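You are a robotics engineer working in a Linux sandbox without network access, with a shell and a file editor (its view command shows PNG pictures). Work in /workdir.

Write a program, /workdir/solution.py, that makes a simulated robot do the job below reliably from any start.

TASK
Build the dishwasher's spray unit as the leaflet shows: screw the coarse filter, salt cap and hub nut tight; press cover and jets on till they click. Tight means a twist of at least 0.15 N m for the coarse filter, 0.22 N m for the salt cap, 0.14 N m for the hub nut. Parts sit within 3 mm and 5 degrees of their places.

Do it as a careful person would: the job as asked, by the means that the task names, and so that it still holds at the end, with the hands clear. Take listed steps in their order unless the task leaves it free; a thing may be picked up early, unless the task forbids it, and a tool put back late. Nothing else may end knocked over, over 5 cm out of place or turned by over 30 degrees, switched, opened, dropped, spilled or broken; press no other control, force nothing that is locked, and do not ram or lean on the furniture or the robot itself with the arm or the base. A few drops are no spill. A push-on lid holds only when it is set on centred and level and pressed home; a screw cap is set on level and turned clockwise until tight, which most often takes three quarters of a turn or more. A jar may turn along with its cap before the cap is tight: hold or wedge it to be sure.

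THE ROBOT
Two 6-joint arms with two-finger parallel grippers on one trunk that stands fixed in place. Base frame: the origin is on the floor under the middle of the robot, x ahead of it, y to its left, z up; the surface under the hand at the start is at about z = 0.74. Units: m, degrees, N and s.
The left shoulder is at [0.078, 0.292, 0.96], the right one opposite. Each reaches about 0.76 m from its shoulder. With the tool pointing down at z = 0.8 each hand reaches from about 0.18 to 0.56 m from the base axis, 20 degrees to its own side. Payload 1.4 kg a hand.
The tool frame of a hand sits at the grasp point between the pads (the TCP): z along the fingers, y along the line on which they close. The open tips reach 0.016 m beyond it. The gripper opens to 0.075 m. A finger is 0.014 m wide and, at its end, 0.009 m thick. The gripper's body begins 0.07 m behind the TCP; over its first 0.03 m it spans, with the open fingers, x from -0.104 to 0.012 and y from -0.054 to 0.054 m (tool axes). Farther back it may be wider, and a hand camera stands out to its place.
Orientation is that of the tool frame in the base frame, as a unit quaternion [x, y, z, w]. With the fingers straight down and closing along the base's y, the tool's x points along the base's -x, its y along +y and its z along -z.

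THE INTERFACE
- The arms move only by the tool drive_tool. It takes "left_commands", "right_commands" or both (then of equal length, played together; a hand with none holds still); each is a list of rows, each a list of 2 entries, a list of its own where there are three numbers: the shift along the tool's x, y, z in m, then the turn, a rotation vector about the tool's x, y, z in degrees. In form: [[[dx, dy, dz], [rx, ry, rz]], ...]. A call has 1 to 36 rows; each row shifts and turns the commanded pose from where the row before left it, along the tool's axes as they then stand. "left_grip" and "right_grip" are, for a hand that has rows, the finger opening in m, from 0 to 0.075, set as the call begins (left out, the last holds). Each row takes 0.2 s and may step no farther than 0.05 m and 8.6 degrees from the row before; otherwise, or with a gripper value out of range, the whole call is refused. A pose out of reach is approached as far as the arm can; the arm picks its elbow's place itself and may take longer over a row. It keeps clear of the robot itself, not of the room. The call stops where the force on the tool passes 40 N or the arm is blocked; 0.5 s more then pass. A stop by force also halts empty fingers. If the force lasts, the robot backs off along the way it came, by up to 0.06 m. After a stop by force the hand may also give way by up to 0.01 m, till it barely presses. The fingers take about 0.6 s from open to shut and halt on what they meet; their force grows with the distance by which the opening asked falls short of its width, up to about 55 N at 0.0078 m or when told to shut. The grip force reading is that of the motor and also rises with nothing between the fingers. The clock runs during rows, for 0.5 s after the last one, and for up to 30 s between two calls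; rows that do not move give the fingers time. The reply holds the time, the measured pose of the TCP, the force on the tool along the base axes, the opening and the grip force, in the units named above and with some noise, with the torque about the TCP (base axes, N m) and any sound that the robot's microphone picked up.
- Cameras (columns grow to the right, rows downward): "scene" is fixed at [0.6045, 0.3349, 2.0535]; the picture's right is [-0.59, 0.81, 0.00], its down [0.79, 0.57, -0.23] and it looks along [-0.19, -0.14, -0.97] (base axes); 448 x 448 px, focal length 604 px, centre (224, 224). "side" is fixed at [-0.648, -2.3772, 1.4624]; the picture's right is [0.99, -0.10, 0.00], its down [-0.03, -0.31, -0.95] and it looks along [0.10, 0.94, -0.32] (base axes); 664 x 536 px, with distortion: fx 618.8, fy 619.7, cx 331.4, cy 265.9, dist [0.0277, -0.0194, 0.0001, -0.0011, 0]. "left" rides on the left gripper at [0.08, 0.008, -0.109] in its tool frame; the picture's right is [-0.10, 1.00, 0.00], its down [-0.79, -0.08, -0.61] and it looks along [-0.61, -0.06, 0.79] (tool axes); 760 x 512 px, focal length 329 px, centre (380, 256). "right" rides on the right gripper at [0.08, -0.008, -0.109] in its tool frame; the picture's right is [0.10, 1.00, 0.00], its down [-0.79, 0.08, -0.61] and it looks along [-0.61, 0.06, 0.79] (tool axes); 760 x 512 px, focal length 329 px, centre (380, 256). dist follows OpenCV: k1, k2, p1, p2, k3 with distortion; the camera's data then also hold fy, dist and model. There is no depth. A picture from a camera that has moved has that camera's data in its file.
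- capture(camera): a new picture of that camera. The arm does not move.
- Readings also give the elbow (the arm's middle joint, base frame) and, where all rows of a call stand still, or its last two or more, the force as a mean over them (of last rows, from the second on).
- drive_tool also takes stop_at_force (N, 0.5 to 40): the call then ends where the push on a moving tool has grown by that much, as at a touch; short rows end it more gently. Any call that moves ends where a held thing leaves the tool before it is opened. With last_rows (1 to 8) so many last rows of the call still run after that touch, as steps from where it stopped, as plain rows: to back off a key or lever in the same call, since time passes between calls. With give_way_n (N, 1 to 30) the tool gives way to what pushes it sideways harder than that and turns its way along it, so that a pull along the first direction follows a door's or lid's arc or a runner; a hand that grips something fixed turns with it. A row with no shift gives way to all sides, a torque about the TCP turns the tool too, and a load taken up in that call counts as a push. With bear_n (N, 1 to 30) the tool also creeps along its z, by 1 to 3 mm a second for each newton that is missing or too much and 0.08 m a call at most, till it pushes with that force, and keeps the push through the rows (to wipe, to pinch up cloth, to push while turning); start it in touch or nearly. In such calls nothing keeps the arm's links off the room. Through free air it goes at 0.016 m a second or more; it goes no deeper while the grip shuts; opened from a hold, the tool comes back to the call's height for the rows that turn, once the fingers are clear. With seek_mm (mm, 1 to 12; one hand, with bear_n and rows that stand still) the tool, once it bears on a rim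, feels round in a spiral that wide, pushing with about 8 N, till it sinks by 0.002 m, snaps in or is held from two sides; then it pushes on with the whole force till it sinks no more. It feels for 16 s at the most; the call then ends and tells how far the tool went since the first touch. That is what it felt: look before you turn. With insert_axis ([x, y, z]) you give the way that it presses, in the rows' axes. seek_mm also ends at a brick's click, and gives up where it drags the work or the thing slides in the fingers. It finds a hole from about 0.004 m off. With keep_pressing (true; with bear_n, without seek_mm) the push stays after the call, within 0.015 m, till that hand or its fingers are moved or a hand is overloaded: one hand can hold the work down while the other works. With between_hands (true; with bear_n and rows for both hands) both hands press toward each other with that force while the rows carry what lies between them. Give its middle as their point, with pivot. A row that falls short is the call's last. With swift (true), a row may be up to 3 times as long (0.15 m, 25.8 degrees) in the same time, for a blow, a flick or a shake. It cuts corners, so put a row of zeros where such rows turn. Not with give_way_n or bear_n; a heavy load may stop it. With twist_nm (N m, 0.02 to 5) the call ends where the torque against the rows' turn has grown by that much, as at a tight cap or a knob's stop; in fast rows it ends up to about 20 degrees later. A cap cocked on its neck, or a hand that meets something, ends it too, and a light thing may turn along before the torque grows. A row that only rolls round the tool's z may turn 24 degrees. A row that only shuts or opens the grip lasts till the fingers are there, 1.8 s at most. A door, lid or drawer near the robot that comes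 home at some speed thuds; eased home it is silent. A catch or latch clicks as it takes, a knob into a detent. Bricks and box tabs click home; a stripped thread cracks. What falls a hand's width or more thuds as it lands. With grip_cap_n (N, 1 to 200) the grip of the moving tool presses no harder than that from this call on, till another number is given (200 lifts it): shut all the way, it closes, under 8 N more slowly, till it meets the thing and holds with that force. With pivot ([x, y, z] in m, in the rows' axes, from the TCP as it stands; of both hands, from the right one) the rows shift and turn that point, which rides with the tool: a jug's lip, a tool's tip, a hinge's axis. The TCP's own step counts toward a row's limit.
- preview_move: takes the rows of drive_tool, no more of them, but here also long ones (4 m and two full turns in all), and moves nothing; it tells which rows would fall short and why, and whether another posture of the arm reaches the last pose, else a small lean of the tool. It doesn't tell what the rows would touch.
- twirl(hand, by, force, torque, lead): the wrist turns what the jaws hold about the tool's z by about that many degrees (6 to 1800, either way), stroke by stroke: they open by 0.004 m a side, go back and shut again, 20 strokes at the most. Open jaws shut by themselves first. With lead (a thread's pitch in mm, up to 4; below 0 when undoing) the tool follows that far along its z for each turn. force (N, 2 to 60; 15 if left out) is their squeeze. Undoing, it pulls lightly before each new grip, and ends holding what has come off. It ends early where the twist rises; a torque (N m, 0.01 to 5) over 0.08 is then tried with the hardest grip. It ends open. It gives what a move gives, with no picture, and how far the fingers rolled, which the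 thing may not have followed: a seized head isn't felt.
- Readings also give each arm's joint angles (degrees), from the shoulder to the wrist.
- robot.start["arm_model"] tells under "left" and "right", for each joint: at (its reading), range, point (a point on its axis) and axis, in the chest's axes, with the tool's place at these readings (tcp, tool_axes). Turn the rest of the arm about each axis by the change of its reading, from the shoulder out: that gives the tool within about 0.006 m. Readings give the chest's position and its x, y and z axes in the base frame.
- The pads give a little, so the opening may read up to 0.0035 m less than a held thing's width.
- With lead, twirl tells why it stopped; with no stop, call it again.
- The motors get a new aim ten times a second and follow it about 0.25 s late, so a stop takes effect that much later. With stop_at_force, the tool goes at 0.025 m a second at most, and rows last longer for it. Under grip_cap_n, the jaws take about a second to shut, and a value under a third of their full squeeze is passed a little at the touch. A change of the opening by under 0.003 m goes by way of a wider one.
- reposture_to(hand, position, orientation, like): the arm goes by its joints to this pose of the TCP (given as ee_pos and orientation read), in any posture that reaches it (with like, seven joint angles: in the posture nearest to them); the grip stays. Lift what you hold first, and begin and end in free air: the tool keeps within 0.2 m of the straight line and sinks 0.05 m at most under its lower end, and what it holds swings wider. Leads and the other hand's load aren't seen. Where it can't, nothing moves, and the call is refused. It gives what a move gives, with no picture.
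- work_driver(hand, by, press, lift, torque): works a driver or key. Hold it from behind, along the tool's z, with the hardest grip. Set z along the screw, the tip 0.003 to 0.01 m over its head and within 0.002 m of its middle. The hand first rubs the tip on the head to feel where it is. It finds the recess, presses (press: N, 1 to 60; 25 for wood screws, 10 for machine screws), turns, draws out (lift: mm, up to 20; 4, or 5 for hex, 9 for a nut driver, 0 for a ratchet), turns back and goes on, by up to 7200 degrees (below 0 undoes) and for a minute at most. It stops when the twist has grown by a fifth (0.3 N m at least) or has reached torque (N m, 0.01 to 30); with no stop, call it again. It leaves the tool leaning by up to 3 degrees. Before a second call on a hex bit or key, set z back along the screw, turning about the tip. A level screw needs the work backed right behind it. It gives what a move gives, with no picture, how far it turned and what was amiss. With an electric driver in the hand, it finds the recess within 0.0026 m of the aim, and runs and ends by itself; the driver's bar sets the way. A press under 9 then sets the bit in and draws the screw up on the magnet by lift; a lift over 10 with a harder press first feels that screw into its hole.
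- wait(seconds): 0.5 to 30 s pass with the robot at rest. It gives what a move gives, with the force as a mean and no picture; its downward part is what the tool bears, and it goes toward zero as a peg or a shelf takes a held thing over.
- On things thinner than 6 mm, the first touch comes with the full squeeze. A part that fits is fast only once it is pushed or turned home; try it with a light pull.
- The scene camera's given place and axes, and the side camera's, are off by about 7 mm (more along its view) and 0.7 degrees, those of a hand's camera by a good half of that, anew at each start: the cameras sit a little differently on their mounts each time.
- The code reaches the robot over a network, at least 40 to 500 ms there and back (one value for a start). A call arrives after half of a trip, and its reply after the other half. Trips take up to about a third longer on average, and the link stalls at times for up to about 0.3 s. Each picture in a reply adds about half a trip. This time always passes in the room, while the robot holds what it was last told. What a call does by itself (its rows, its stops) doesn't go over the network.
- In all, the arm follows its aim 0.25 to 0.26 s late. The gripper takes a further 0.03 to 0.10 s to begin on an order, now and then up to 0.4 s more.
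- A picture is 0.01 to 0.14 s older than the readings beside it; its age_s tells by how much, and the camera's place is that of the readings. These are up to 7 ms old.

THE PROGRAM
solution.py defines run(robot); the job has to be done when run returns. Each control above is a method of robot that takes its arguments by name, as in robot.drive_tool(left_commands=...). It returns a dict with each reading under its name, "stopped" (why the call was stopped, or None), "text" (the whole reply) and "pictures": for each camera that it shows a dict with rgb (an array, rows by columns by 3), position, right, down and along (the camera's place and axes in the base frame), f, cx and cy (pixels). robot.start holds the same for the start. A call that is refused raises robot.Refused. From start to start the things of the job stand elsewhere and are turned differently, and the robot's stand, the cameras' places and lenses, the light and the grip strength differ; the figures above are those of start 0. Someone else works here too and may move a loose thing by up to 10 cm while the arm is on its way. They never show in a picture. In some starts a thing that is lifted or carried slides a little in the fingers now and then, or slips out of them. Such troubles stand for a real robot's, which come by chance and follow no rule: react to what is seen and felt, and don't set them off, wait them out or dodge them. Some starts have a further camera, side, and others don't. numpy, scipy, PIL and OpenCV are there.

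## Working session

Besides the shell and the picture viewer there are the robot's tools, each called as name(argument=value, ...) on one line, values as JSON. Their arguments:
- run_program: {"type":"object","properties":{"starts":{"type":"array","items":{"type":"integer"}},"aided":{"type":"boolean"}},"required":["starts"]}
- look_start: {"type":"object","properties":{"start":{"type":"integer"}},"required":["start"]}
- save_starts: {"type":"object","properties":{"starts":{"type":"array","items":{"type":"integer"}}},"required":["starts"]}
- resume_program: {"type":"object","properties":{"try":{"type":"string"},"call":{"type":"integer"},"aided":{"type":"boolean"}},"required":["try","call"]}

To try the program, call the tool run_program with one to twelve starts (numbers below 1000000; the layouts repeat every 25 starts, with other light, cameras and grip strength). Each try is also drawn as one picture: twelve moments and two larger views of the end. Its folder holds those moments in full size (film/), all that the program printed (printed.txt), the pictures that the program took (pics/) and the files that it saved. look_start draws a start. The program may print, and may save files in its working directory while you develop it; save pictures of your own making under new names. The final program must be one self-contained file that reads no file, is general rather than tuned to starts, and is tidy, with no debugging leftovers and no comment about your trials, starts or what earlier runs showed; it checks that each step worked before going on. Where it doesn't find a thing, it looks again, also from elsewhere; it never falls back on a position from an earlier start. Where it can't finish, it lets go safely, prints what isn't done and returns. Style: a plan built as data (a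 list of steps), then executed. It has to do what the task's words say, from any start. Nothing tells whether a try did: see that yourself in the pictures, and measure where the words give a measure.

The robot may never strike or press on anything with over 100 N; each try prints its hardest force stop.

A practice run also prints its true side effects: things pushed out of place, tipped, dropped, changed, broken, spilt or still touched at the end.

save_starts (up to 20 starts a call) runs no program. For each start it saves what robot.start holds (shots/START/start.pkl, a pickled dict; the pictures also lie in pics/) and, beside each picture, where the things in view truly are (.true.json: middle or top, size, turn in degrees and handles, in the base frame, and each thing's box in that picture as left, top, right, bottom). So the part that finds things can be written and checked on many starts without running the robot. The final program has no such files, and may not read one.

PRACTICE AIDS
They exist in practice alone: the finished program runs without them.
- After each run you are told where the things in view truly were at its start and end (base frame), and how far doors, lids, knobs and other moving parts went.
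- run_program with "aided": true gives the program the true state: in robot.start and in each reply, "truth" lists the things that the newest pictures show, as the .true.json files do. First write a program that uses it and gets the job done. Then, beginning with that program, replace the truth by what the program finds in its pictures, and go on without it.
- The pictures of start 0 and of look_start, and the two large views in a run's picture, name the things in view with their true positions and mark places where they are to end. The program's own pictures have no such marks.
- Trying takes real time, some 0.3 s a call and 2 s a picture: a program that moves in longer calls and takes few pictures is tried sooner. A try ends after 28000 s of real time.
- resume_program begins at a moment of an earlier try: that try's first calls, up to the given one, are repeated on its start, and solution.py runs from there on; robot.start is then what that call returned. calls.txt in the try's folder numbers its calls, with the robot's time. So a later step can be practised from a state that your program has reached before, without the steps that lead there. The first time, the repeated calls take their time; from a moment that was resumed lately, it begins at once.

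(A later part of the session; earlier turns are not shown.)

```bash
cd /workdir; cat src/arm.py src/planner.py
```

```text
# ---------------------------------------------------------------- arms

JOINTS = [0, 1, 3, 4, 5, 6]
DOWN = np.diag([-1.0, 1.0, -1.0])
OPEN = 0.075
PLAY = np.array([0.13, 0.25, 0.17, 0.22, 0.22, 0.2])   # degrees by which each joint trails its command
STIFFNESS = 620    # N for each metre by which the command lies below what the tool touches
LEAST_ELBOW = 28   # degrees; a straighter arm follows badly
STILL = [[0, 0, 0], [0, 0, 0]]


def exact(axes):
    """The rotation nearest to three rounded axes."""
    return Rotation.from_matrix(np.transpose(axes)).as_matrix()


def camera_of(shot):
    return pose(shot["position"], exact([shot["right"], shot["down"], shot["along"]]))


def eased(length, pace):
    """The shares of a way at each row, for a soft start and end."""
    return (1 - np.cos(np.linspace(0, np.pi, int(1.5 * length / pace) + 2)[1:, None])) / 2


class Chain:
    """An arm's kinematics as its motors know them: a swivel, three parallel joints and a wrist. Angles in degrees."""

    def __init__(self, model, chest):
        self.home, self.limits, points, axes = (np.array(model[key], float)[JOINTS] for key in ("at", "range", "point", "axis"))
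        self.limits[2, 0] = LEAST_ELBOW
        self.points, self.axes = apply(chest, points), unit(axes) @ chest[:3, :3].T
        self.tool = chest @ pose(model["tcp"], exact(model["tool_axes"]))
        self.wrist = self.points[5] + self.axes[5] * dot(self.points[4] - self.points[5], self.axes[5])

    def forward(self, joints):
        T = self.tool
        for i in reversed(range(6)):
            rotation = turn(self.axes[i], joints[..., i] - self.home[i])
            T = pose(self.points[i] - rotation @ self.points[i], rotation) @ T
        return T

    def solve(self, T):
        """The joints for poses; where one is too far, the elbow's angle lies below its limit."""
        (swivel, hinge, _, _, side, shaft), points = self.axes, self.points
        rotation = T[..., :3, :3] @ self.tool[:3, :3].T
        wrist = T[..., :3, 3] + turned(rotation, self.wrist - self.tool[:3, 3]) - points[0]
        swing = angle_about(swivel, self.wrist - points[0], wrist)
        rotation, wrist = turn(swivel, -swing) @ rotation, points[0] + turned(turn(swivel, -swing), wrist)
        new_shaft = turned(rotation, shaft)
        new_side = unit(np.cross(hinge, new_shaft)) * np.sign(dot(side, np.cross(hinge, shaft)))
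        pitch = angle_about(hinge, side, new_side)
        yaw = angle_about(new_side, turned(turn(hinge, pitch), shaft), new_shaft)
        roll = angle_about(new_shaft, new_side, turned(rotation, side))
        span = wrist + turned(turn(hinge, pitch), points[3] - self.wrist) - points[1]
        upper, fore, span = (v - dot(v, hinge)[..., None] * hinge for v in (points[2] - points[1], points[3] - points[2], span))
        cosine = (dot(span, span) - dot(upper, upper) - dot(fore, fore)) / (2 * np.sqrt(dot(upper, upper) * dot(fore, fore)))
        elbow = np.degrees(np.arccos(np.clip(cosine, -1, 1))) - angle_about(hinge, upper, fore)
        kept = np.maximum(elbow, LEAST_ELBOW - self.home[2])
        shoulder = angle_about(hinge, upper + turned(turn(hinge, kept), fore), span)
        return wrap(self.home + np.stack([swing, shoulder, elbow, pitch - shoulder - kept, yaw, roll], -1))

    def slack(self, joints):
        """How many degrees the joints stay within their limits."""
        return np.minimum(joints - self.limits[:, 0], self.limits[:, 1] - joints).min(-1)


class Arm:
    """One arm. Its errors (joint offsets, sag, base, camera mount) turn readings into true poses and back."""

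    DOUBT = np.r_[[0.4] * 3, [2.2] * 3, [0.0015] * 3, np.radians([0.15, 0.3, 0.2]), [0.004] * 3, np.radians([0.3] * 3)]
    EASY = np.array([0.0, 30, 90, 60, 90, 0])

    def __init__(self, robot, hand):
        self.robot, self.hand, self.side = robot, hand, 1 if hand == "left" else -1
        start = robot.start
        self.chain = Chain(start["arm_model"][hand], pose(start["chest position"], exact(start["chest axes"])))
        self.leaning, self.mount_offsets = np.zeros(6), []
        self.part, self.grip, self.hold, self.parked, self.sounds = None, None, None, False, []
        self.calibrate(np.zeros(len(self.DOUBT)), pose())
        self.read(start)
        self.given_mount = inverse(self.reading) @ camera_of(start["pictures"][hand])

    def read(self, reply):
        self.reply, self.width, self.force = reply, reply[self.hand + "_width"], reply[self.hand + "_wrist_force"]
        self.sounds += re.findall(r"snap|click|pop|crack|thud", str(reply.get("heard")))
        self.reading = pose(reply[self.hand + "_ee_pos"], Rotation.from_quat(reply[self.hand + "_orientation"]).as_matrix())
        self.joints = self.chain.solve(self.reading)

    def rest(self):
        """Waits till the arm has stopped swinging."""
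        for _ in range(8):
            before = self.reading
            self.read(self.robot.wait(seconds=0.5))
            if np.abs(difference(self.reading, before)[:3]).max() < 0.00025:
                break

    def capture(self):
        """Takes a picture at rest. The camera's place in it is the newest and finest reading of the arm."""
        self.rest()
        shot = self.robot.capture(camera=self.hand)["pictures"][self.hand]
        self.mount_offsets.append(difference(inverse(self.reading) @ camera_of(shot), self.given_mount))
        self.joints = self.chain.solve(camera_of(shot) @ inverse(nudged(self.given_mount, np.median(self.mount_offsets, 0))))
        return shot

    def bend(self, joints, errors):
        """By how much the joints truly differ from their readings: their offsets, and the sag under the arm's weight."""
        slopes = np.concatenate([np.cumsum(joints[..., 1:4], -1) - (0, 14, 0), 90 - joints[..., 4:5]], -1)
        return errors[:6] + np.sin(np.radians(slopes)) @ np.diag([0, 0.55, 0.25, 0.9, 0.4, 0])[1:5]

    def base(self, errors):
        """Where the arm is truly mounted, given that its readings are nearly right in an easy posture."""
        lean = rot(errors[9:12] + (0, -0.0168, 0))
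        read, bent = self.chain.forward(np.array([self.EASY, self.EASY + self.bend(self.EASY, errors)]))[:, :3, 3]
        return pose(read - lean @ bent + errors[6:9] + (-0.0006, 0, 0.0016), lean)

    def bent(self, joints, errors):
        return self.chain.forward(joints + self.bend(joints, errors))

    def true(self, joints):
        """Where the tool is at these readings, in the tub's frame."""
        return self.stand @ self.bent(joints, self.errors)

    def mount(self, errors=None):
        return nudged(self.given_mount, (self.errors if errors is None else errors)[12:])

    def calibrate(self, errors, tub):
        self.errors, self.stand = errors, inverse(tub) @ self.base(errors)

    def aim(self, T):
        """The joint readings at which the tool truly is at T."""
        joints = self.chain.solve(inverse(self.stand) @ T)
        return joints - self.bend(joints - self.errors[:6], self.errors)

    def reaches(self, T, spare=1.0):
        return self.chain.slack(self.aim(T)) > spare

    @property
    def tool(self):
        return self.true(self.joints)

    @property
    def twist(self):
        """The torque against a clockwise turn, with the joints' friction in it."""
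        return self.reply[self.hand + "_moment"][2]

    @property
    def gripping(self):
        return abs(self.width - self.grip.width + 0.0015) < 0.004

    @property
    def held(self):
        """Where the part in the hand is."""
        return self.tool @ inverse(self.hold)

    def call(self, rows, grip=None, **options):
        self.read(self.robot.drive_tool(**{self.hand + "_commands": rows}, **({} if grip is None else {self.hand + "_grip": float(grip)}), **options))
        return self.reply

    def follow(self, path, grip=None, play=PLAY, **options):
        """Leads the joints through a path, a row for each step, with the command ahead by the play of each joint."""
        last, commands = self.joints, [self.joints + play * self.leaning]
        for joints in path:
            moving = np.abs(joints - last) > 0.025
            self.leaning, last = np.where(moving, np.sign(joints - last), self.leaning), np.where(moving, joints, last)
            commands.append(last + play * self.leaning)
        poses = self.chain.forward(np.array(commands))
        rows = []
        for A, B in zip(poses, poses[1:]):
            step = difference(B, A)
            count = int(max(np.linalg.norm(step[:3]) / 0.049, np.linalg.norm(step[3:]) / np.radians(8.4))) + 1
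            for k in range(count):
                back = (rot(step[3:] * k / count) @ A[:3, :3]).T
                rows.append([(back @ step[:3] / count).tolist(), np.degrees(back @ step[3:] / count).tolist()])
        for k in range(0, len(rows), 36):
            if self.call(rows[k:k + 36], grip, **options)["stopped"]:
                break
        return self.reply["stopped"]

    def line(self, start, end, pace):
        """The joints along a straight way, drawn in where it is out of reach."""
        step = difference(end, start)
        return self.within_limits(self.aim(nudged(start, eased(max(np.linalg.norm(step[:3]), 0.3 * np.linalg.norm(step[3:])), pace) * step)))

    def sweep(self, start, end, pace):
        """The joints on their own straight way between two poses."""
        start, end = self.within_limits(self.aim(start)), self.within_limits(self.aim(end))
        step = difference(self.true(end), self.true(start))
        return start + eased(max(np.linalg.norm(step[:3]), np.abs(end - start).max() / 190), pace) * (end - start)

    def within_limits(self, joints):
        return np.clip(joints, self.chain.limits[:, 0], self.chain.limits[:, 1] - 0.5)

    def go(self, goal, pace=0.01, grip=None, **options):
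        return self.follow(self.line(self.tool, goal, pace), grip, **options)

    def push(self, depth, force):
        """Goes down by about that much, or till it pushes with that force. Returns whether it met it."""
        stopped = self.go(shifted(self.tool, -(depth + force / (0.8 * STIFFNESS)) * Z), 0.004, stop_at_force=force)
        self.relax()
        return bool(stopped)

    def relax(self):
        """Takes the weight off whatever the tool bears on."""
        for _ in range(4):
            if self.force[2] > 3:
                self.go(shifted(self.tool, 0.8 * self.force[2] / STIFFNESS * Z))

    def miss(self, goal):
        step = difference(goal, self.tool)
        return max(np.linalg.norm(step[:2]), 0.5 * abs(step[2]), 0.04 * np.linalg.norm(step[3:]))

    def settle(self, goal, tolerance=0.0004, tries=9):
        """Takes out what friction has left of a move, in ever smaller steps."""
        for _ in range(tries):
            if self.miss(goal) < tolerance:
                break
            gain = 1 if self.miss(goal) > 0.002 else np.array([0.7, 0.7, 0.45, 0.3, 0.3, 0.3])
            if self.follow(self.line(self.tool, nudged(self.tool, gain * difference(goal, self.tool)), 0.005), play=PLAY / 2):
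                break
        return self.miss(goal)


class Calibration:
    """Finds the errors of both arms and the tub's place from all sightings of the tub and of the fingers."""

    def __init__(self, arms):
        self.arms, self.place, self.sightings = arms, np.array([0.4, 0, 0]), {arm: ([], []) for arm in arms}
        for arm in arms:
            arm.calibrate(arm.errors, self.tub)

    @staticmethod
    def on_bench(place):
        return pose((*place[:2], BENCH), turn(Z, place[2]))

    @property
    def tub(self):
        return self.on_bench(self.place)

    def seen(self, arm, is_tub):
        return len(self.sightings[arm][is_tub])

    def add(self, arm, camera, fit, is_tub):
        """A fit made with the camera supposed there: of the tub in the room, or of the fingers in the tool's frame."""
        noise = np.linalg.inv(spread(0.6, 0.12) if is_tub else spread(0.3, 0.25))
        values, vectors = np.linalg.eigh(noise - noise @ np.linalg.solve(fit.information + noise, noise))
        if is_tub and not any(self.seen(other, True) for other in self.arms):
            self.place = np.r_[(self.tub @ fit.pose)[:2, 3], heading(self.tub @ fit.pose)]
        self.sightings[arm][is_tub].append((arm.joints, inverse(camera) @ fit.pose, (vectors * np.sqrt(np.maximum(values, 0))).T))

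    def misses(self, guess):
        misses = [(guess[:3] - self.place) * 1e-3]
        for arm, errors in zip(self.arms, np.split(guess[3:] * np.tile(Arm.DOUBT, 2), 2)):
            for is_tub, sightings in enumerate(self.sightings[arm]):
                if sightings:
                    joints, seen, weights = map(np.array, zip(*sightings))
                    seen = arm.mount(errors) @ seen
                    if is_tub:
                        seen = inverse(self.on_bench(guess)) @ arm.base(errors) @ arm.bent(joints, errors) @ seen
                    miss = turned(weights, difference(seen, pose()))
                    size = dot(miss, miss)[:, None] + 1e-9
                    misses.append((miss * np.sqrt(30 * np.log1p(size / 30) / size)).ravel())
        return np.concatenate(misses + [guess[3:]])

    def solve(self):
        guess = np.concatenate([self.place] + [arm.errors / Arm.DOUBT for arm in self.arms])
        guess = least_squares(self.misses, guess, x_scale="jac", max_nfev=12, ftol=1e-4).x
        self.place = guess[:3]
        for arm, errors in zip(self.arms, np.split(guess[3:], 2)):
            arm.calibrate(errors * Arm.DOUBT, self.tub)


# ---------------------------------------------------------------- choosing poses and ways

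TIP = 0.016         # from the grasp point to the fingertips
HOVER = 0.07        # from where a part is looked at before it is gripped
YAWS = pose(rotation=turn(Z, np.arange(0.0, 360, 6)))
TILTS = (0, 7, -7, 14, -14, 21, -21, 28, 34, 39, 43)
SKIM = 0.009        # the height at which a cup is drawn over the bench and the tub's feet
NEVER = 1e3         # the cost of what cannot be done


class Failure(Exception):
    """A step, or an attempt at it, cannot go on."""


def attitude(yaw, tilt):
    """The tool pointing down, leaning toward its camera by tilt."""
    return turn(Z, np.asarray(yaw, float)) @ turn(-Y, np.asarray(tilt, float)) @ DOWN


def hold_for(grip, yaw, tilt, roll=0.0):
    """The tool's pose in a part's frame: its fingertips at the grip's height, and their pads across the part's middle."""
    rotation = attitude(0, tilt)
    lowest = min((rotation @ (x, 0, TIP))[2] for x in (-0.007, 0.007))
    pad = rotation @ (0, 0, TIP - 0.005)
    return pose((*grip.xy, grip.height), turn(Z, float(yaw)) @ turn(X, float(roll))) @ pose((-pad[0], 0, -lowest), rotation)


def gaps(tools, spheres, things, ground=0.0):
    """For each pose of the tool, how far each of its spheres stays from the bench and the things, up to 0.04 m."""
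    centres, radii = np.ascontiguousarray(apply(tools, spheres[:, :3]).reshape(-1, 3).T), np.tile(spheres[:, 3], len(tools))
    nearest = np.minimum(centres[2] - ground, radii + 0.04)
    for shape, at in things:
        local = at[:3, :3].T @ centres - (at[:3, 3] @ at[:3, :3])[:, None]
        near = np.maximum(shape.bounds[0, :, None] - local, local - shape.bounds[1, :, None]).max(0) < nearest
        if near.any():
            nearest[near] = np.minimum(nearest[near], shape.distance(local[:, near].T))
    return (nearest - radii).reshape(len(tools), len(spheres))


def strain(arm, tools):
    """The cost of tool poses for the joints: it grows toward their limits and toward a straight elbow."""
    joints = arm.aim(tools)
    slack = arm.chain.slack(joints)
    return np.where(slack > 1, 4 / np.maximum(slack, 1) + np.maximum(50 - joints[..., 2], 0) / 15 + np.abs(joints[..., 5]) / 400, NEVER)


def cost_of(arm, ways, width, things):
    """The cost of short ways of the hand, given as (choices, poses along the way, 4, 4)."""
    spheres = hand_spheres(width)
    costs, room = np.zeros(len(ways)), np.full((len(ways), len(spheres)), 0.04)
    for tools in np.swapaxes(ways, 0, 1):
        left = costs < NEVER
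        if left.any():
            costs[left] = np.maximum(costs[left], strain(arm, tools[left]))
            left = costs < NEVER
            room[left] = np.minimum(room[left], gaps(tools[left], spheres, things))
            costs[room.min(1) < -0.0005] = NEVER
    tightest = room[:, spheres[:, 2] < -0.015].min(1)
    return costs + np.sum(np.clip(1 - room / 0.012, 0, 2) ** 3, 1) + 12 * np.clip(1 - tightest / 0.007, 0, 2) ** 2


def screened(camera, kind, at, things):
    """The share of a part's outline that the things hide from a camera."""
    local, _, seen = kind.shape.outline(apply(inverse(at), camera[:3, 3]))
    return hidden(camera[:3, 3], apply(at, local[seen][::3]), things).mean()


def pick_costs(arm, kind, places, grip, hold, things):
    """The cost of gripping a part at each of these places, coming along the fingers with the part in view."""
    tools = places @ hold
    ways = [tools @ pose(-back * Z) for back in (0, 0.015, 0.04, HOVER)] + [shifted(tools, 0.02 * Z)]
    costs = cost_of(arm, np.stack(ways, 1), grip.opening, things)
    for k in np.flatnonzero(costs < min(costs.min() + 3, NEVER)):
        costs[k] += 3 * screened(ways[3][k] @ arm.mount(), kind, places[k], things[:1])
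    return costs


def place_costs(arm, places, grip, hold, rise, things, swing=0):
    """The cost of bringing a held part down on each of these places from that height, turning it and letting it go."""
    ways = [shifted(places @ hold, up * Z) for up in np.linspace(0, rise, 3)]
    ways += [places @ pose(rotation=turn(Z, -angle)) @ hold for angle in np.linspace(0, swing, int(np.ceil(abs(swing) / 33)) + 1)[1:]]
    return cost_of(arm, np.stack(ways, 1), grip.opening, things)


def route(arm, goal, spheres, things, pace):
    """Joints that lead up, across and down to a pose, clear of the things and above any that may have been moved."""
    start, ways = arm.tool, []
    allowed = min(0.012, gaps(np.array([start, goal]), spheres, things).min()) - 0.003
    ground = 0.05 if np.linalg.norm(difference(goal, start) * (1, 1, 0, 0.1, 0.1, 0.1)) > 0.03 else -1
    for height in np.arange(min(start[2, 3], goal[2, 3]), 0.36, 0.025):
        above, beyond = (shifted(T, max(0, height - T[2, 3]) * Z) for T in (start, goal))
        legs = arm.line(start, above, pace), arm.line(beyond, goal, pace)
        for via in [], [pose(beyond[:3, 3], above[:3, :3])], [pose(above[:3, 3], beyond[:3, :3])]:
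            stops = [above, *via, beyond]
            across = np.vstack([arm.sweep(a, b, pace) for a, b in zip(stops, stops[1:])])
            path = np.vstack([legs[0], across, legs[1]])
            needed = gaps(arm.true(path), spheres, things).min() - allowed
            wished = gaps(arm.true(across), spheres, things, ground).min() - 0.02 if ground > 0 else 0
            if min(needed, wished) >= 0:
                return path
            ways.append((3 * min(needed, 0) + min(wished, 0) - 0.02 * height, needed, path))
    _, needed, path = max(ways, key=lambda way: way[0])
    if needed < -0.012:
        raise Failure("no free way for the " + arm.hand + " hand")
    return path


def sidestep(arm, hand, load, things):
    """The level shift after which a part that was just gripped can rise freely, as from under the tub's edge."""
    shifts = np.array([0 * X] + [far * turn(Z, angle) @ X for far in (0.008, 0.016, 0.03, 0.045) for angle in range(0, 360, 30)])
    costs = []
    for shift in shifts:
        along = gaps(shifted(arm.tool, np.linspace(0, 1, 4)[:, None] * shift + 0.003 * Z), np.vstack([hand, load]), things, -1).min(1)
        rising = shifted(arm.tool, shift + np.arange(0.012, 0.1, 0.012)[:, None] * Z)
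        room = gaps(rising, np.vstack([hand, load]), things, -1).min()
        costs.append(np.linalg.norm(shift) + 6 * max(0, 0.006 - room) + 6 * max(0, min(along[0], 0.004) - along.min())
                     + 0.1 * (not arm.reaches(rising[0])))
    return shifts[np.argmin(costs)]


def viewpoints(arm, cells, things):
    """Poses from which a hand can look over the bench, and which cells each of them shows well."""
    x, y, yaw, tilt = (g.ravel() for g in np.meshgrid(np.arange(-0.15, 0.25, 0.06), np.arange(-0.35, 0.36, 0.07), np.arange(0, 360, 30), (0, 15, 30)))
    tools = pose(np.c_[x, y, np.full(len(x), 0.17)], attitude(yaw, tilt))
    tools = tools[arm.chain.slack(arm.aim(tools)) > 5]
    tools = tools[gaps(tools, hand_spheres(OPEN), things).min(1) > 0.025]
    return tools, np.array([in_view(tool @ arm.mount(), cells, things) for tool in tools])


def in_view(camera, cells, things):
    """Which cells a hand's camera sees steeply, from near by and clear of its fingers."""
    local = apply(inverse(camera), cells)
    across, down = (local[:, :2] / np.maximum(local[:, 2:], 0.01)).T
    far = np.linalg.norm(local, axis=1)
    shown = (np.abs(across) < 1.0) & (-0.7 < down) & (down < -0.12) & (far < 0.45) & (camera[2, 3] > 0.68 * far)
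    shown[shown] = ~hidden(camera[:3, 3], cells[shown], things, 0.004)
    return shown
```

```bash
cd /workdir; cat src/job.py src/skills.py
```

```text
# ---------------------------------------------------------------- looking

class Workplace:
    """The two arms, what they know of themselves and of the bench, and their moves through free air."""

    def __init__(self, robot):
        self.robot, self.arms = robot, [Arm(robot, hand) for hand in ("left", "right")]
        self.calibration = Calibration(self.arms)
        self.scene = Scene(inverse(self.calibration.tub))
        self.cells = np.stack(np.meshgrid(*(np.arange(a + 0.05, b - 0.02, 0.015) for a, b in zip(*AREA)), 0.008), -1).reshape(-1, 3)
        self.views = {}

    def obstacles(self, arm, *but):
        other = self.arms[arm.side > 0]
        return self.scene.things(*but) + [(Shape([((-0.11, -0.06, -0.3), (0.1, 0.06, 0.02))]), other.tool)]

    def load(self, arm):
        """The spheres of what the hand holds, in the tool's frame."""
        if arm.part is None:
            return np.zeros((0, 4))
        return np.c_[apply(inverse(arm.hold), arm.part.kind.spheres[:, :3]), arm.part.kind.spheres[:, 3]]

    def travel(self, arm, goal, width=OPEN):
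        """Brings a hand to a pose in free air, after the other one has made room."""
        self.park(self.arms[arm.side > 0])
        arm.parked = False
        self.fly(arm, goal, width)

    def park(self, arm):
        if not arm.parked:
            goals = inverse(self.calibration.tub) @ pose([(0.24, arm.side * y, 1.03) for y in (0.365, 0.33, 0.295, 0.26)], attitude(arm.side * 20, 0))
            self.fly(arm, goals[np.argmax(np.minimum(gaps(goals, hand_spheres(OPEN), self.scene.fixed).min(1), 0.015))], OPEN)
            arm.parked = True

    def fly(self, arm, goal, width):
        spheres = np.vstack([hand_spheres(arm.width if arm.part else width), self.load(arm)])
        path = route(arm, goal, spheres, self.obstacles(arm), 0.03 if arm.part else 0.04)
        if arm.follow(path, None if arm.part else width):
            raise Failure(f"the {arm.hand} hand was stopped on its way: {arm.reply['stopped']}")
        arm.settle(goal, 0.003, 2)

    def picture(self, arm, shot, joints=None):
        return Picture(shot, arm.true(arm.joints if joints is None else joints) @ arm.mount(), arm.mount(), arm.width)

    def look(self, arm):
        """Takes a picture and learns from the fingers and the tub in it how the arm truly stands."""
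        shot, calibration = arm.capture(), self.calibration
        if arm.width > OPEN - 0.003:
            picture = Picture(shot, arm.mount(), arm.mount(), arm.width)
            if calibration.seen(arm, False):
                fit = picture.fit(fingers_shape(arm.width), pose(), spread(2, 0.3), reach=4, masked=False)
            else:
                fit = find_fingers(picture, arm.width, np.arange(-0.012, 0.013, 0.002))
            if fit.good(0.7):
                calibration.add(arm, picture.camera, fit, False)
                if calibration.seen(arm, False) == 1:
                    calibration.solve()
        picture, known = self.picture(arm, shot), calibration.seen(arm, True)
        others = self.scene.things()[3:] + ([(arm.part.kind.shape, arm.tool @ inverse(arm.hold))] if arm.part else [])
        doubt = spread(12, 3) if known < 3 else spread(4, 0.8)
        fit = picture.fit(TUB, pose(), doubt, others, reach=(45, 25, 20, 10)[min(known, 3)])
        fit = picture.fit(TUB, pose(), doubt, others, reach=4, guess=fit.pose)
        if not known and not fit.good(0.86, 150):
            fit = find_tub(picture)
        note("look", arm.hand, "tub %.2f %d" % (fit.share, fit.count), mm(fit.pose))
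        if fit.good(0.84, 70):
            calibration.add(arm, picture.camera, fit, True)
            calibration.solve()
            self.scene.fixed[3] = TRUNK, inverse(calibration.tub)
        return shot

    def facing(self, arm, target, distance, yaws, part=None):
        """A free pose in reach from which the hand's camera looks down on a point, and on a part there, if there is one."""
        rotations = attitude(*(g.ravel() for g in np.meshgrid(yaws, (0, 10, 20, 30, 40))))
        tools = pose(target - distance * rotations[:, :, 2], rotations)
        costs = strain(arm, tools) - 10 * unit((tools @ arm.mount())[:, :3, 3] - target)[:, 2]
        costs += NEVER * (gaps(tools, hand_spheres(OPEN), self.scene.things()).min(1) < 0.025)
        for k in np.flatnonzero(costs < NEVER / 2) if part else ():
            costs[k] += 30 * screened(tools[k] @ arm.mount(), part.kind, part.pose, self.scene.things(part))
        return tools[np.argmin(costs)] if costs.min() < NEVER / 2 else None

    def calibrate(self):
        """Finds the tub, and has each hand look at it from several sides."""
        for arm in self.arms:
            if arm.tool[2, 3] < 0.25:
                arm.go(shifted(arm.tool, (0.26 - arm.tool[2, 3]) * Z), 0.03)
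            self.look(arm)
        for y in 0, -0.2, 0.2, -0.1, 0.1:
            if not any(self.calibration.seen(arm, True) for arm in self.arms):
                arm = self.arms[y <= 0]
                self.travel(arm, self.facing(arm, np.array([0, y, 0.06]), 0.22, range(0, 360, 15)))
                self.look(arm)
        shots, target = [], np.array([0, -0.02, 0.08])
        for arm in self.arms:
            for k, (yaw, distance) in enumerate(((-60, 0.15), (60, 0.15), (0, 0.11), (-30, 0.18), (30, 0.18), (0, 0.2))):
                goal = self.facing(arm, target, distance, [yaw + angle_about(Z, X, target - apply(arm.stand, arm.chain.points[0]))])
                if goal is not None and (k < 3 or self.calibration.seen(arm, True) < 3):
                    self.travel(arm, goal)
                    shots.append((arm, self.look(arm), arm.joints))
            if self.calibration.seen(arm, True) < 2:
                raise Failure(f"the {arm.hand} hand's camera does not find the tub")
        return [self.picture(*shot) for shot in shots]

    def survey(self, wanted, pictures=()):
        """Looks over the bench, each time where most is still unseen, till the wanted parts are all found."""
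        solid = self.scene.fixed[:1] + self.scene.fixed[3:]
        for arm in self.arms:
            if arm not in self.views:
                self.views[arm] = viewpoints(arm, self.cells, self.scene.fixed)
        unseen, used = np.ones(len(self.cells)), {arm: np.zeros(len(self.views[arm][0]), bool) for arm in self.arms}
        for picture in pictures:
            self.scene.update(picture)
            unseen[in_view(picture.camera, self.cells, solid)] *= 0.2
        for _ in range(24):
            if all(part.pose is not None for part in wanted):
                return
            gains = {arm: (self.views[arm][1] @ unseen) * ~used[arm] * (0.6 if arm.parked else 1) for arm in self.arms}
            arm = max(self.arms, key=lambda arm: gains[arm].max())
            best = np.argmax(gains[arm])
            used[arm][best] = True
            unseen[self.views[arm][1][best]] *= 0.1
            self.travel(arm, self.views[arm][0][best])
            self.scene.update(self.picture(arm, self.look(arm)))
            note("survey", arm.hand, [part.kind.name for part in wanted if part.pose is None])


# ---------------------------------------------------------------- choosing how to carry a part

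@dataclass
class Carry:
    """One arm takes a part from where it lies (turned as in source) to a target, holding it so."""
    cost: float
    arm: Arm
    grip: Grip
    hold: np.ndarray
    bite: np.ndarray = None   # how the fingers first meet the part
    swing: float = 0          # by how much the hand can turn it at the target
    source: np.ndarray = None
    target: np.ndarray = None


NO_CARRY = Carry(NEVER, None, None, None)


def holds(arms, grips, tilts, swings=(0,), stiffness=0.0):
    """All ways to hold a part, the plainest first."""
    found = [Carry(max(abs(tilt) / 5, stiffness * tilt ** 2) + abs(grip.roll) / 2 + (grip != grips[0]) * (3 + 400 * grip.xy[0] ** 2) + (swings[0] - swing) / 40,
                   arm, grip, hold_for(grip, yaw, tilt), hold_for(grip, yaw, tilt, grip.roll), swing)
             for grip in grips for tilt in tilts for yaw in grip.yaws or (0,) for swing in swings for arm in arms]
    return sorted(found, key=lambda carry: carry.cost)


def taking(carry, part, things):
    """The carry with the best way to pick the part up from among the other things."""
    sources = part.pose[None] if carry.grip.yaws else part.pose @ YAWS
    costs = pick_costs(carry.arm, part.kind, sources, carry.grip, carry.bite, things + [(part.kind.shape, part.pose)])
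    for tool in part.shunned:
        costs += 8 * (np.linalg.norm(difference(sources @ carry.bite, tool) * np.repeat((20, 3), 3), axis=1) < 1)
    return replace(carry, cost=carry.cost + costs.min(), source=sources[costs.argmin()])


def leaving(carry, targets, rise, things):
    """The carry with the best of these places to bring the part down on."""
    costs = place_costs(carry.arm, targets, carry.grip, carry.hold, rise, things, carry.swing)
    return replace(carry, cost=carry.cost + costs.min(), target=targets[costs.argmin()])


def cheapest(carries, complete, count=1, most=NEVER):
    """The cheapest possible ones of some carries, given in the order of their own cost, once each is completed."""
    found = []
    for carry in carries:
        if carry.cost > (found[count - 1].cost if len(found) >= count else most):
            break
        found = sorted(found + [done for done in [complete(carry)] if done.cost < most], key=lambda done: done.cost)
    return found[:count]


def ease_of(arms, part, things):
    """The cost of the best way to pick a part up at all."""
    return (cheapest(holds(arms, part.kind.fetch_grips, TILTS), lambda carry: taking(carry, part, things)) or [NO_CARRY])[0].cost


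def fetches_of(arms, part, things):
    """The best ways to pick a part up with each hand at each tilt, since a tilted hand reaches farther."""
    groups = [holds([arm], part.kind.fetch_grips, (tilt,)) for arm in arms for tilt in TILTS]
    found = [cheapest(group, lambda carry: taking(carry, part, things), 3 if part.kind.period else 1, 60) for group in groups]
    return sorted(sum(found, []), key=lambda carry: carry.cost)


def relay(part, fetches, mounts, things, later):
    """The best of the fetches, with a free place on the bench from which one of the mounts can take the part among the later things."""
    nearest = BENCH_EDGE + min(part.kind.radius, 0.03) + 0.012
    spots = pose(np.stack(np.meshgrid(np.arange(nearest, 0.26, 0.02), np.arange(-0.36, 0.37, 0.02), 0), -1).reshape(-1, 3))
    places = spots[:, None] @ YAWS[::2 if part.kind.radius > 0.05 else 3]
    room = np.array([gaps(turns, part.kind.spheres, things, -1).min(1) for turns in np.swapaxes(places, 0, 1)[:None if part.kind.radius > 0.05 else 1]]).T
    places, room = places[room.max(1) > 0.007], room[room.max(1) > 0.007]
    crowding = 5 * (1 - room / 0.04) + 1500 * np.maximum(0.012 - room, 0) + NEVER * (room < 0.007)
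    best = NO_CARRY
    varied = {(mount.arm, round(heading(mount.hold)) % 360, mount.hold[2, 2] > -0.9): mount for mount in reversed(mounts)}
    mounts = [(mount, strain(mount.arm, places @ mount.hold)) for mount in sorted(varied.values(), key=lambda mount: mount.cost) if len(places)]
    for fetch, (mount, strains) in product(fetches, mounts):
        def total(leave, take, crowding):
            leave, take = (costs.reshape(len(crowding), -1) for costs in (leave, take))
            return fetch.cost + mount.cost + crowding + leave + (take if mount.grip.yaws else take.min(1, keepdims=True))
        if fetch.cost + mount.cost > best.cost - 2:
            continue
        bounds = total(strain(fetch.arm, places @ fetch.hold), strains, crowding).min(1)
        for rows in np.array_split(np.argsort(bounds), len(bounds) // 8 + 1):
            if bounds[rows[0]] > best.cost - 4:
                break
            near = places[rows].reshape(-1, 4, 4)
            costs = total(place_costs(fetch.arm, near, fetch.grip, fetch.hold, 0.04, things),
                          pick_costs(mount.arm, part.kind, near, mount.grip, mount.hold, later), crowding[rows])
            if costs.min() < best.cost:
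                best = replace(fetch, cost=costs.min(), target=near[costs.argmin()])
    return best


def choose(arms, part, mounts, things, fresh):
    """How to bring a part to one of the mounts, or else to a place from where that is easier. Also whether it is the former."""
    if not mounts:
        raise Failure("no hand can reach its place")
    direct = (cheapest(mounts, lambda carry: taking(carry, part, things)) or [NO_CARRY])[0]
    if direct.cost < mounts[0].cost + 8:
        return direct, True
    fetches = fetches_of(arms, part, things)
    fetch = relay(part, fetches, mounts, things, things)
    if fresh and fetches and fetches[0].cost > 6 and min(direct.cost, fetch.cost) > mounts[0].cost + fetches[0].cost + 14:
        nearer = relay(part, fetches, holds(arms, part.kind.grips[:1], (0,)), things, things)
        fetch = nearer if nearer.cost + 10 < fetch.cost else fetch
    if min(direct.cost, fetch.cost) >= NEVER:
        raise Failure("no hand can bring it to its place")
    return (direct, True) if direct.cost < fetch.cost + 4 else (fetch, False)


def trailing(path, part):
    """Where a part stands after a cup has drawn it along these points."""
    return pose((path[-1] - (CUP_BORE - part.kind.radius) * unit(path[-1] - path[-2])) * (1, 1, 0))


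def rakings(arms, cup, part, things, later):
    """The ways to set a cup over a part and draw it out to where a hand can take it. Their targets are the cup's whole path."""
    play = CUP_BORE - part.kind.radius
    rim = np.c_[cup.kind.shape.edges[::3, :3] + SKIM * Z, np.zeros(len(cup.kind.shape.edges[::3]))]
    body = np.vstack([rim, (0, 0, 0.004, part.kind.radius)])
    ways = turned(YAWS[:, :3, :3], X)

    def room(points):
        clear = gaps(pose(points.reshape(-1, 3)), body, things, -1).min(1)
        return np.minimum(clear, points.reshape(-1, 3)[:, 0] - BENCH_EDGE - 0.012).reshape(points.shape[:-1])

    grid = np.stack(np.meshgrid(*[np.arange(-0.026, 0.0261, 0.001)] * 2, 0), -1).reshape(-1, 3)
    drops, starts = part.pose[:3, 3] + np.array([unit(grid) * np.minimum(np.linalg.norm(grid, axis=1), play - 0.0015)[:, None], grid])
    first = np.minimum(np.minimum(room(drops), room(starts)), 0.006) - 0.03 * np.linalg.norm(grid, axis=1)
    drops, starts, first = (values[np.argsort(-first)[:600:3]] for values in (drops, starts, first))
    bends = starts[:, None, None] + ways[::5, None] * np.arange(0.015, 0.26, 0.015)[:, None]
    least = np.minimum(np.minimum.accumulate(np.array([room(points) for points in bends]), 2), first[:, None, None])
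    way, length = np.nonzero(least.max(0) > 0.001)
    start = least.argmax(0)[way, length]
    ends = bends[start, way, length][:, None, None] + ways[::5, None] * np.array([[0.025], [0.05]])
    then = np.minimum(np.minimum.accumulate(room(ends), 2), least[start, way, length][:, None, None])
    bend, ends = np.nonzero(then > 0.001)[0], ends[then > 0.001]
    paths = np.stack([drops[start][bend], starts[start][bend], bends[start, way, length][bend], ends], 1)
    costs = 20 * np.linalg.norm(np.diff(paths, axis=1), axis=2).sum(1) - 600 * then[then > 0.001] - 100 * room(ends)
    tried = []
    for path in paths[np.argsort(costs)]:
        end = trailing(path, part)
        if len(tried) < 90 and all(np.linalg.norm(end[:3, 3] - other) > 0.015 for other in tried):
            tried.append(end[:3, 3])
            if cheapest(holds(arms, part.kind.grips, TILTS[::2]), lambda carry: taking(carry, Part(part.kind, end), later), most=10):
                stops = np.array([*path, path[0] + 0.11 * Z, path[0] + 0.05 * Z, *np.linspace(path[1], path[2], 4)[1:3]]) + SKIM * Z
                places = pose(stops, YAWS[::2, None, :3, :3])

                def along(carry):
                    costs = cost_of(carry.arm, places @ carry.hold, carry.grip.opening, things)
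                    return replace(carry, cost=carry.cost + costs.min(), target=places[costs.argmin(), :4])
                found = cheapest(holds(arms, cup.kind.grips, TILTS), along, 8, most=20)
                if found:
                    return found
    return []


# ---------------------------------------------------------------- gripping and setting down

SQUEEZE = 35   # N


class Hands(Workplace):
    """Gripping, carrying and setting down."""

    def hover(self, part, carry):
        """Brings the hand to just before a part, as wide open as there is room for."""
        tool = part.pose @ carry.bite @ pose(-HOVER * Z)
        roomy = gaps(tool[None], hand_spheres(OPEN), self.scene.things()).min() > 0.008
        self.travel(carry.arm, tool, OPEN if roomy else carry.grip.opening)

    def locate(self, part, carry):
        """Looks at a loose part and its neighbours from near by, and leaves the hand before it."""
        arm, view, before = carry.arm, None, part.pose
        if screened(part.pose @ carry.bite @ pose(-HOVER * Z) @ arm.mount(), part.kind, part.pose, self.scene.things(part)) > 0.25:
            view = self.facing(arm, part.pose[:3, 3], 0.13, range(0, 360, 15), part)
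        self.hover(part, carry) if view is None else self.travel(arm, view)
        picture = self.picture(arm, self.look(arm))
        part.pose = self.scene.recognise(picture, part, before, 0.25)[0]
        if part.pose is None or np.linalg.norm(part.pose[:3, 3] - before[:3, 3]) > 0.008:
            self.scene.update(picture)
            raise Failure("it is not where it was")
        note("located", part.kind.name, mm(part.pose, before))
        snap("at", picture, [(part.kind.shape, part.pose)], 1, (130, 30, 630, 380))
        if view is not None:
            self.hover(part, carry)

    def close_on(self, part, carry):
        """Goes down along the fingers and grips a part."""
        arm, grip, goal = carry.arm, carry.grip, part.pose @ carry.bite
        for back, tolerance in (0.05, 0.0015), ((part.kind.face - grip.height + 0.006) / -goal[2, 2], 0.001):
            arm.go(goal @ pose(-back * Z), 0.012, grip.opening, stop_at_force=15 if back < 0.05 else 30)
            arm.settle(goal @ pose(-back * Z), tolerance, 4)
        stopped = arm.go(goal, 0.005, stop_at_force=10)
        if arm.miss(goal) > 0.003 and stopped and arm.go(goal, 0.005, stop_at_force=12) and arm.miss(goal) > 0.003 or arm.settle(goal, 0.0006) > 0.003:
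            raise Failure("the fingers met something beside it")
        note("down", stopped, mm(arm.tool, goal))
        arm.grip = grip
        arm.call([STILL], 0, grip_cap_n=SQUEEZE)
        note("shut", arm.width, arm.reply[arm.hand + "_gripper_force"], mm(arm.tool, goal))
        if not arm.gripping:
            arm.call([STILL], grip.opening)
            raise Failure("the fingers did not close on it")
        off = apply(inverse(arm.tool), apply(part.pose, (*grip.xy, grip.height)))[1]
        arm.part, arm.hold = part, carry.hold @ inverse(goal) @ arm.tool @ pose(off * Y)

    def pick(self, part, carry):
        arm, part.pose = carry.arm, carry.source
        note("=====", part.kind.name, "%.1f" % carry.cost, arm.hand, carry.grip, "tilt %.0f" % np.degrees(np.arccos(-carry.hold[2, 2])), carry.swing, mm(carry.source), np.round(carry.target[..., :3, 3] * 1000))
        part.shunned += (part.pose @ carry.bite,)
        self.locate(part, carry)
        self.close_on(part, carry)
        part.pose, part.loose, part.shunned = None, False, ()
        shift = sidestep(arm, hand_spheres(arm.width), self.load(arm), self.scene.things())
        if shift.any():
            arm.go(shifted(arm.tool, shift + 0.003 * Z), 0.006, stop_at_force=12)
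        arm.go(shifted(arm.tool, 0.03 * Z), 0.008)
        note("lifted", arm.width, shift, said(arm.reply))
        self.check_grip(arm)

    def check_grip(self, arm):
        if not arm.gripping:
            raise Failure("it slipped from the fingers")

    def check_hold(self, arm):
        """Looks where the part sits in the fingers, also if it has slid. Returns the picture."""
        self.check_grip(arm)
        kind, picture = arm.part.kind, self.picture(arm, self.look(arm))
        near, far = (picture.fit(kind.shape, arm.held, reframed(spread(shift, turns), arm.tool[:3, :3]), reach=reach) for shift, turns, reach in (
            ((2, 0.6, 0.8), (0.5, 1, 1 * bool(kind.period)), 10), ((4, 1, 4), (1.5, 5, 3 * bool(kind.period)), 22)))
        fit = far if far.count > 1.15 * near.count + 2 else near
        note("in hand %.2f %d / %.2f %d" % (near.share, near.count, far.share, far.count), *(mm(inverse(arm.tool) @ f.pose, inverse(arm.hold)) for f in (near, far)))
        if fit.good(0.55):
            arm.hold = inverse(fit.pose) @ arm.tool
        snap("held", picture, [(kind.shape, arm.held)], 1, (130, 30, 630, 380))
        return picture

    def release(self, arm):
        """Opens the fingers and draws them back."""
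        arm.relax()
        arm.call([STILL], arm.grip.opening)
        arm.part = None
        arm.go(arm.tool @ pose(-0.02 * Z), 0.008)
        arm.go(shifted(arm.tool, 0.03 * Z), 0.015)

    def lay_aside(self, arm, target):
        part = arm.part
        self.travel(arm, shifted(target, 0.03 * Z) @ arm.hold)
        self.check_hold(arm)
        arm.go(shifted(target, 0.008 * Z) @ arm.hold, stop_at_force=12)
        arm.push(arm.held[2, 3], 6)
        note("aside", said(arm.reply), mm(arm.held, target))
        self.check_grip(arm)
        part.pose, part.loose = pose(arm.held[:3, 3] * (1, 1, 0), turn(Z, heading(arm.held))), True
        self.release(arm)

    def put_down(self, arm):
        """Lays the held part on any free place of the bench."""
        carry, things = Carry(0, arm, arm.grip, arm.hold), self.scene.things()
        spot = relay(arm.part, [carry], [carry], things, things).target
        if spot is None:
            raise Failure("there is no free place for it")
        self.lay_aside(arm, spot)

    def fetch(self, part, uses):
        """Takes a part in hand for one of the carries that uses() lists, by way of other places on the bench if need be."""
        for moves in range(4):
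            carry, direct = choose(self.arms, part, uses(), self.scene.things(part), not moves)
            self.pick(part, carry)
            if direct:
                return carry
            self.lay_aside(carry.arm, carry.target)
        raise Failure("no hand can bring it to its place")

    def rake(self, cup, part, uses):
        """Sets the cup over a part that the fingers cannot get at, draws it out and puts the cup back."""
        carry = self.fetch(cup, uses)
        arm, path = carry.arm, carry.target[:, :3, 3]
        self.travel(arm, shifted(carry.target[0], 0.11 * Z) @ arm.hold)
        self.check_hold(arm)
        points = [path[0] + 0.06 * Z, path[0] + 0.015 * Z, path[0], *np.linspace(path[1], path[2], int(np.linalg.norm(path[2] - path[1]) / 0.03) + 2), path[3]]
        for point in points:
            goal = pose(point, carry.target[0, :3, :3]) @ arm.hold
            stopped = arm.go(goal, 0.005, stop_at_force=10)
            note("rake", stopped, np.round(point * 1000), mm(arm.tool, goal), arm.force)
            self.check_grip(arm)
            if stopped and arm.miss(goal) > 0.003:
                raise Failure("the cup is held up")
            arm.settle(goal, 0.0008, 4)
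        part.pose = trailing(path, part)
        arm.go(shifted(arm.tool, -0.004 * unit(path[3] - path[2])))
        arm.go(shifted(arm.tool, 0.03 * Z), 0.006)
        self.put_down(arm)
```

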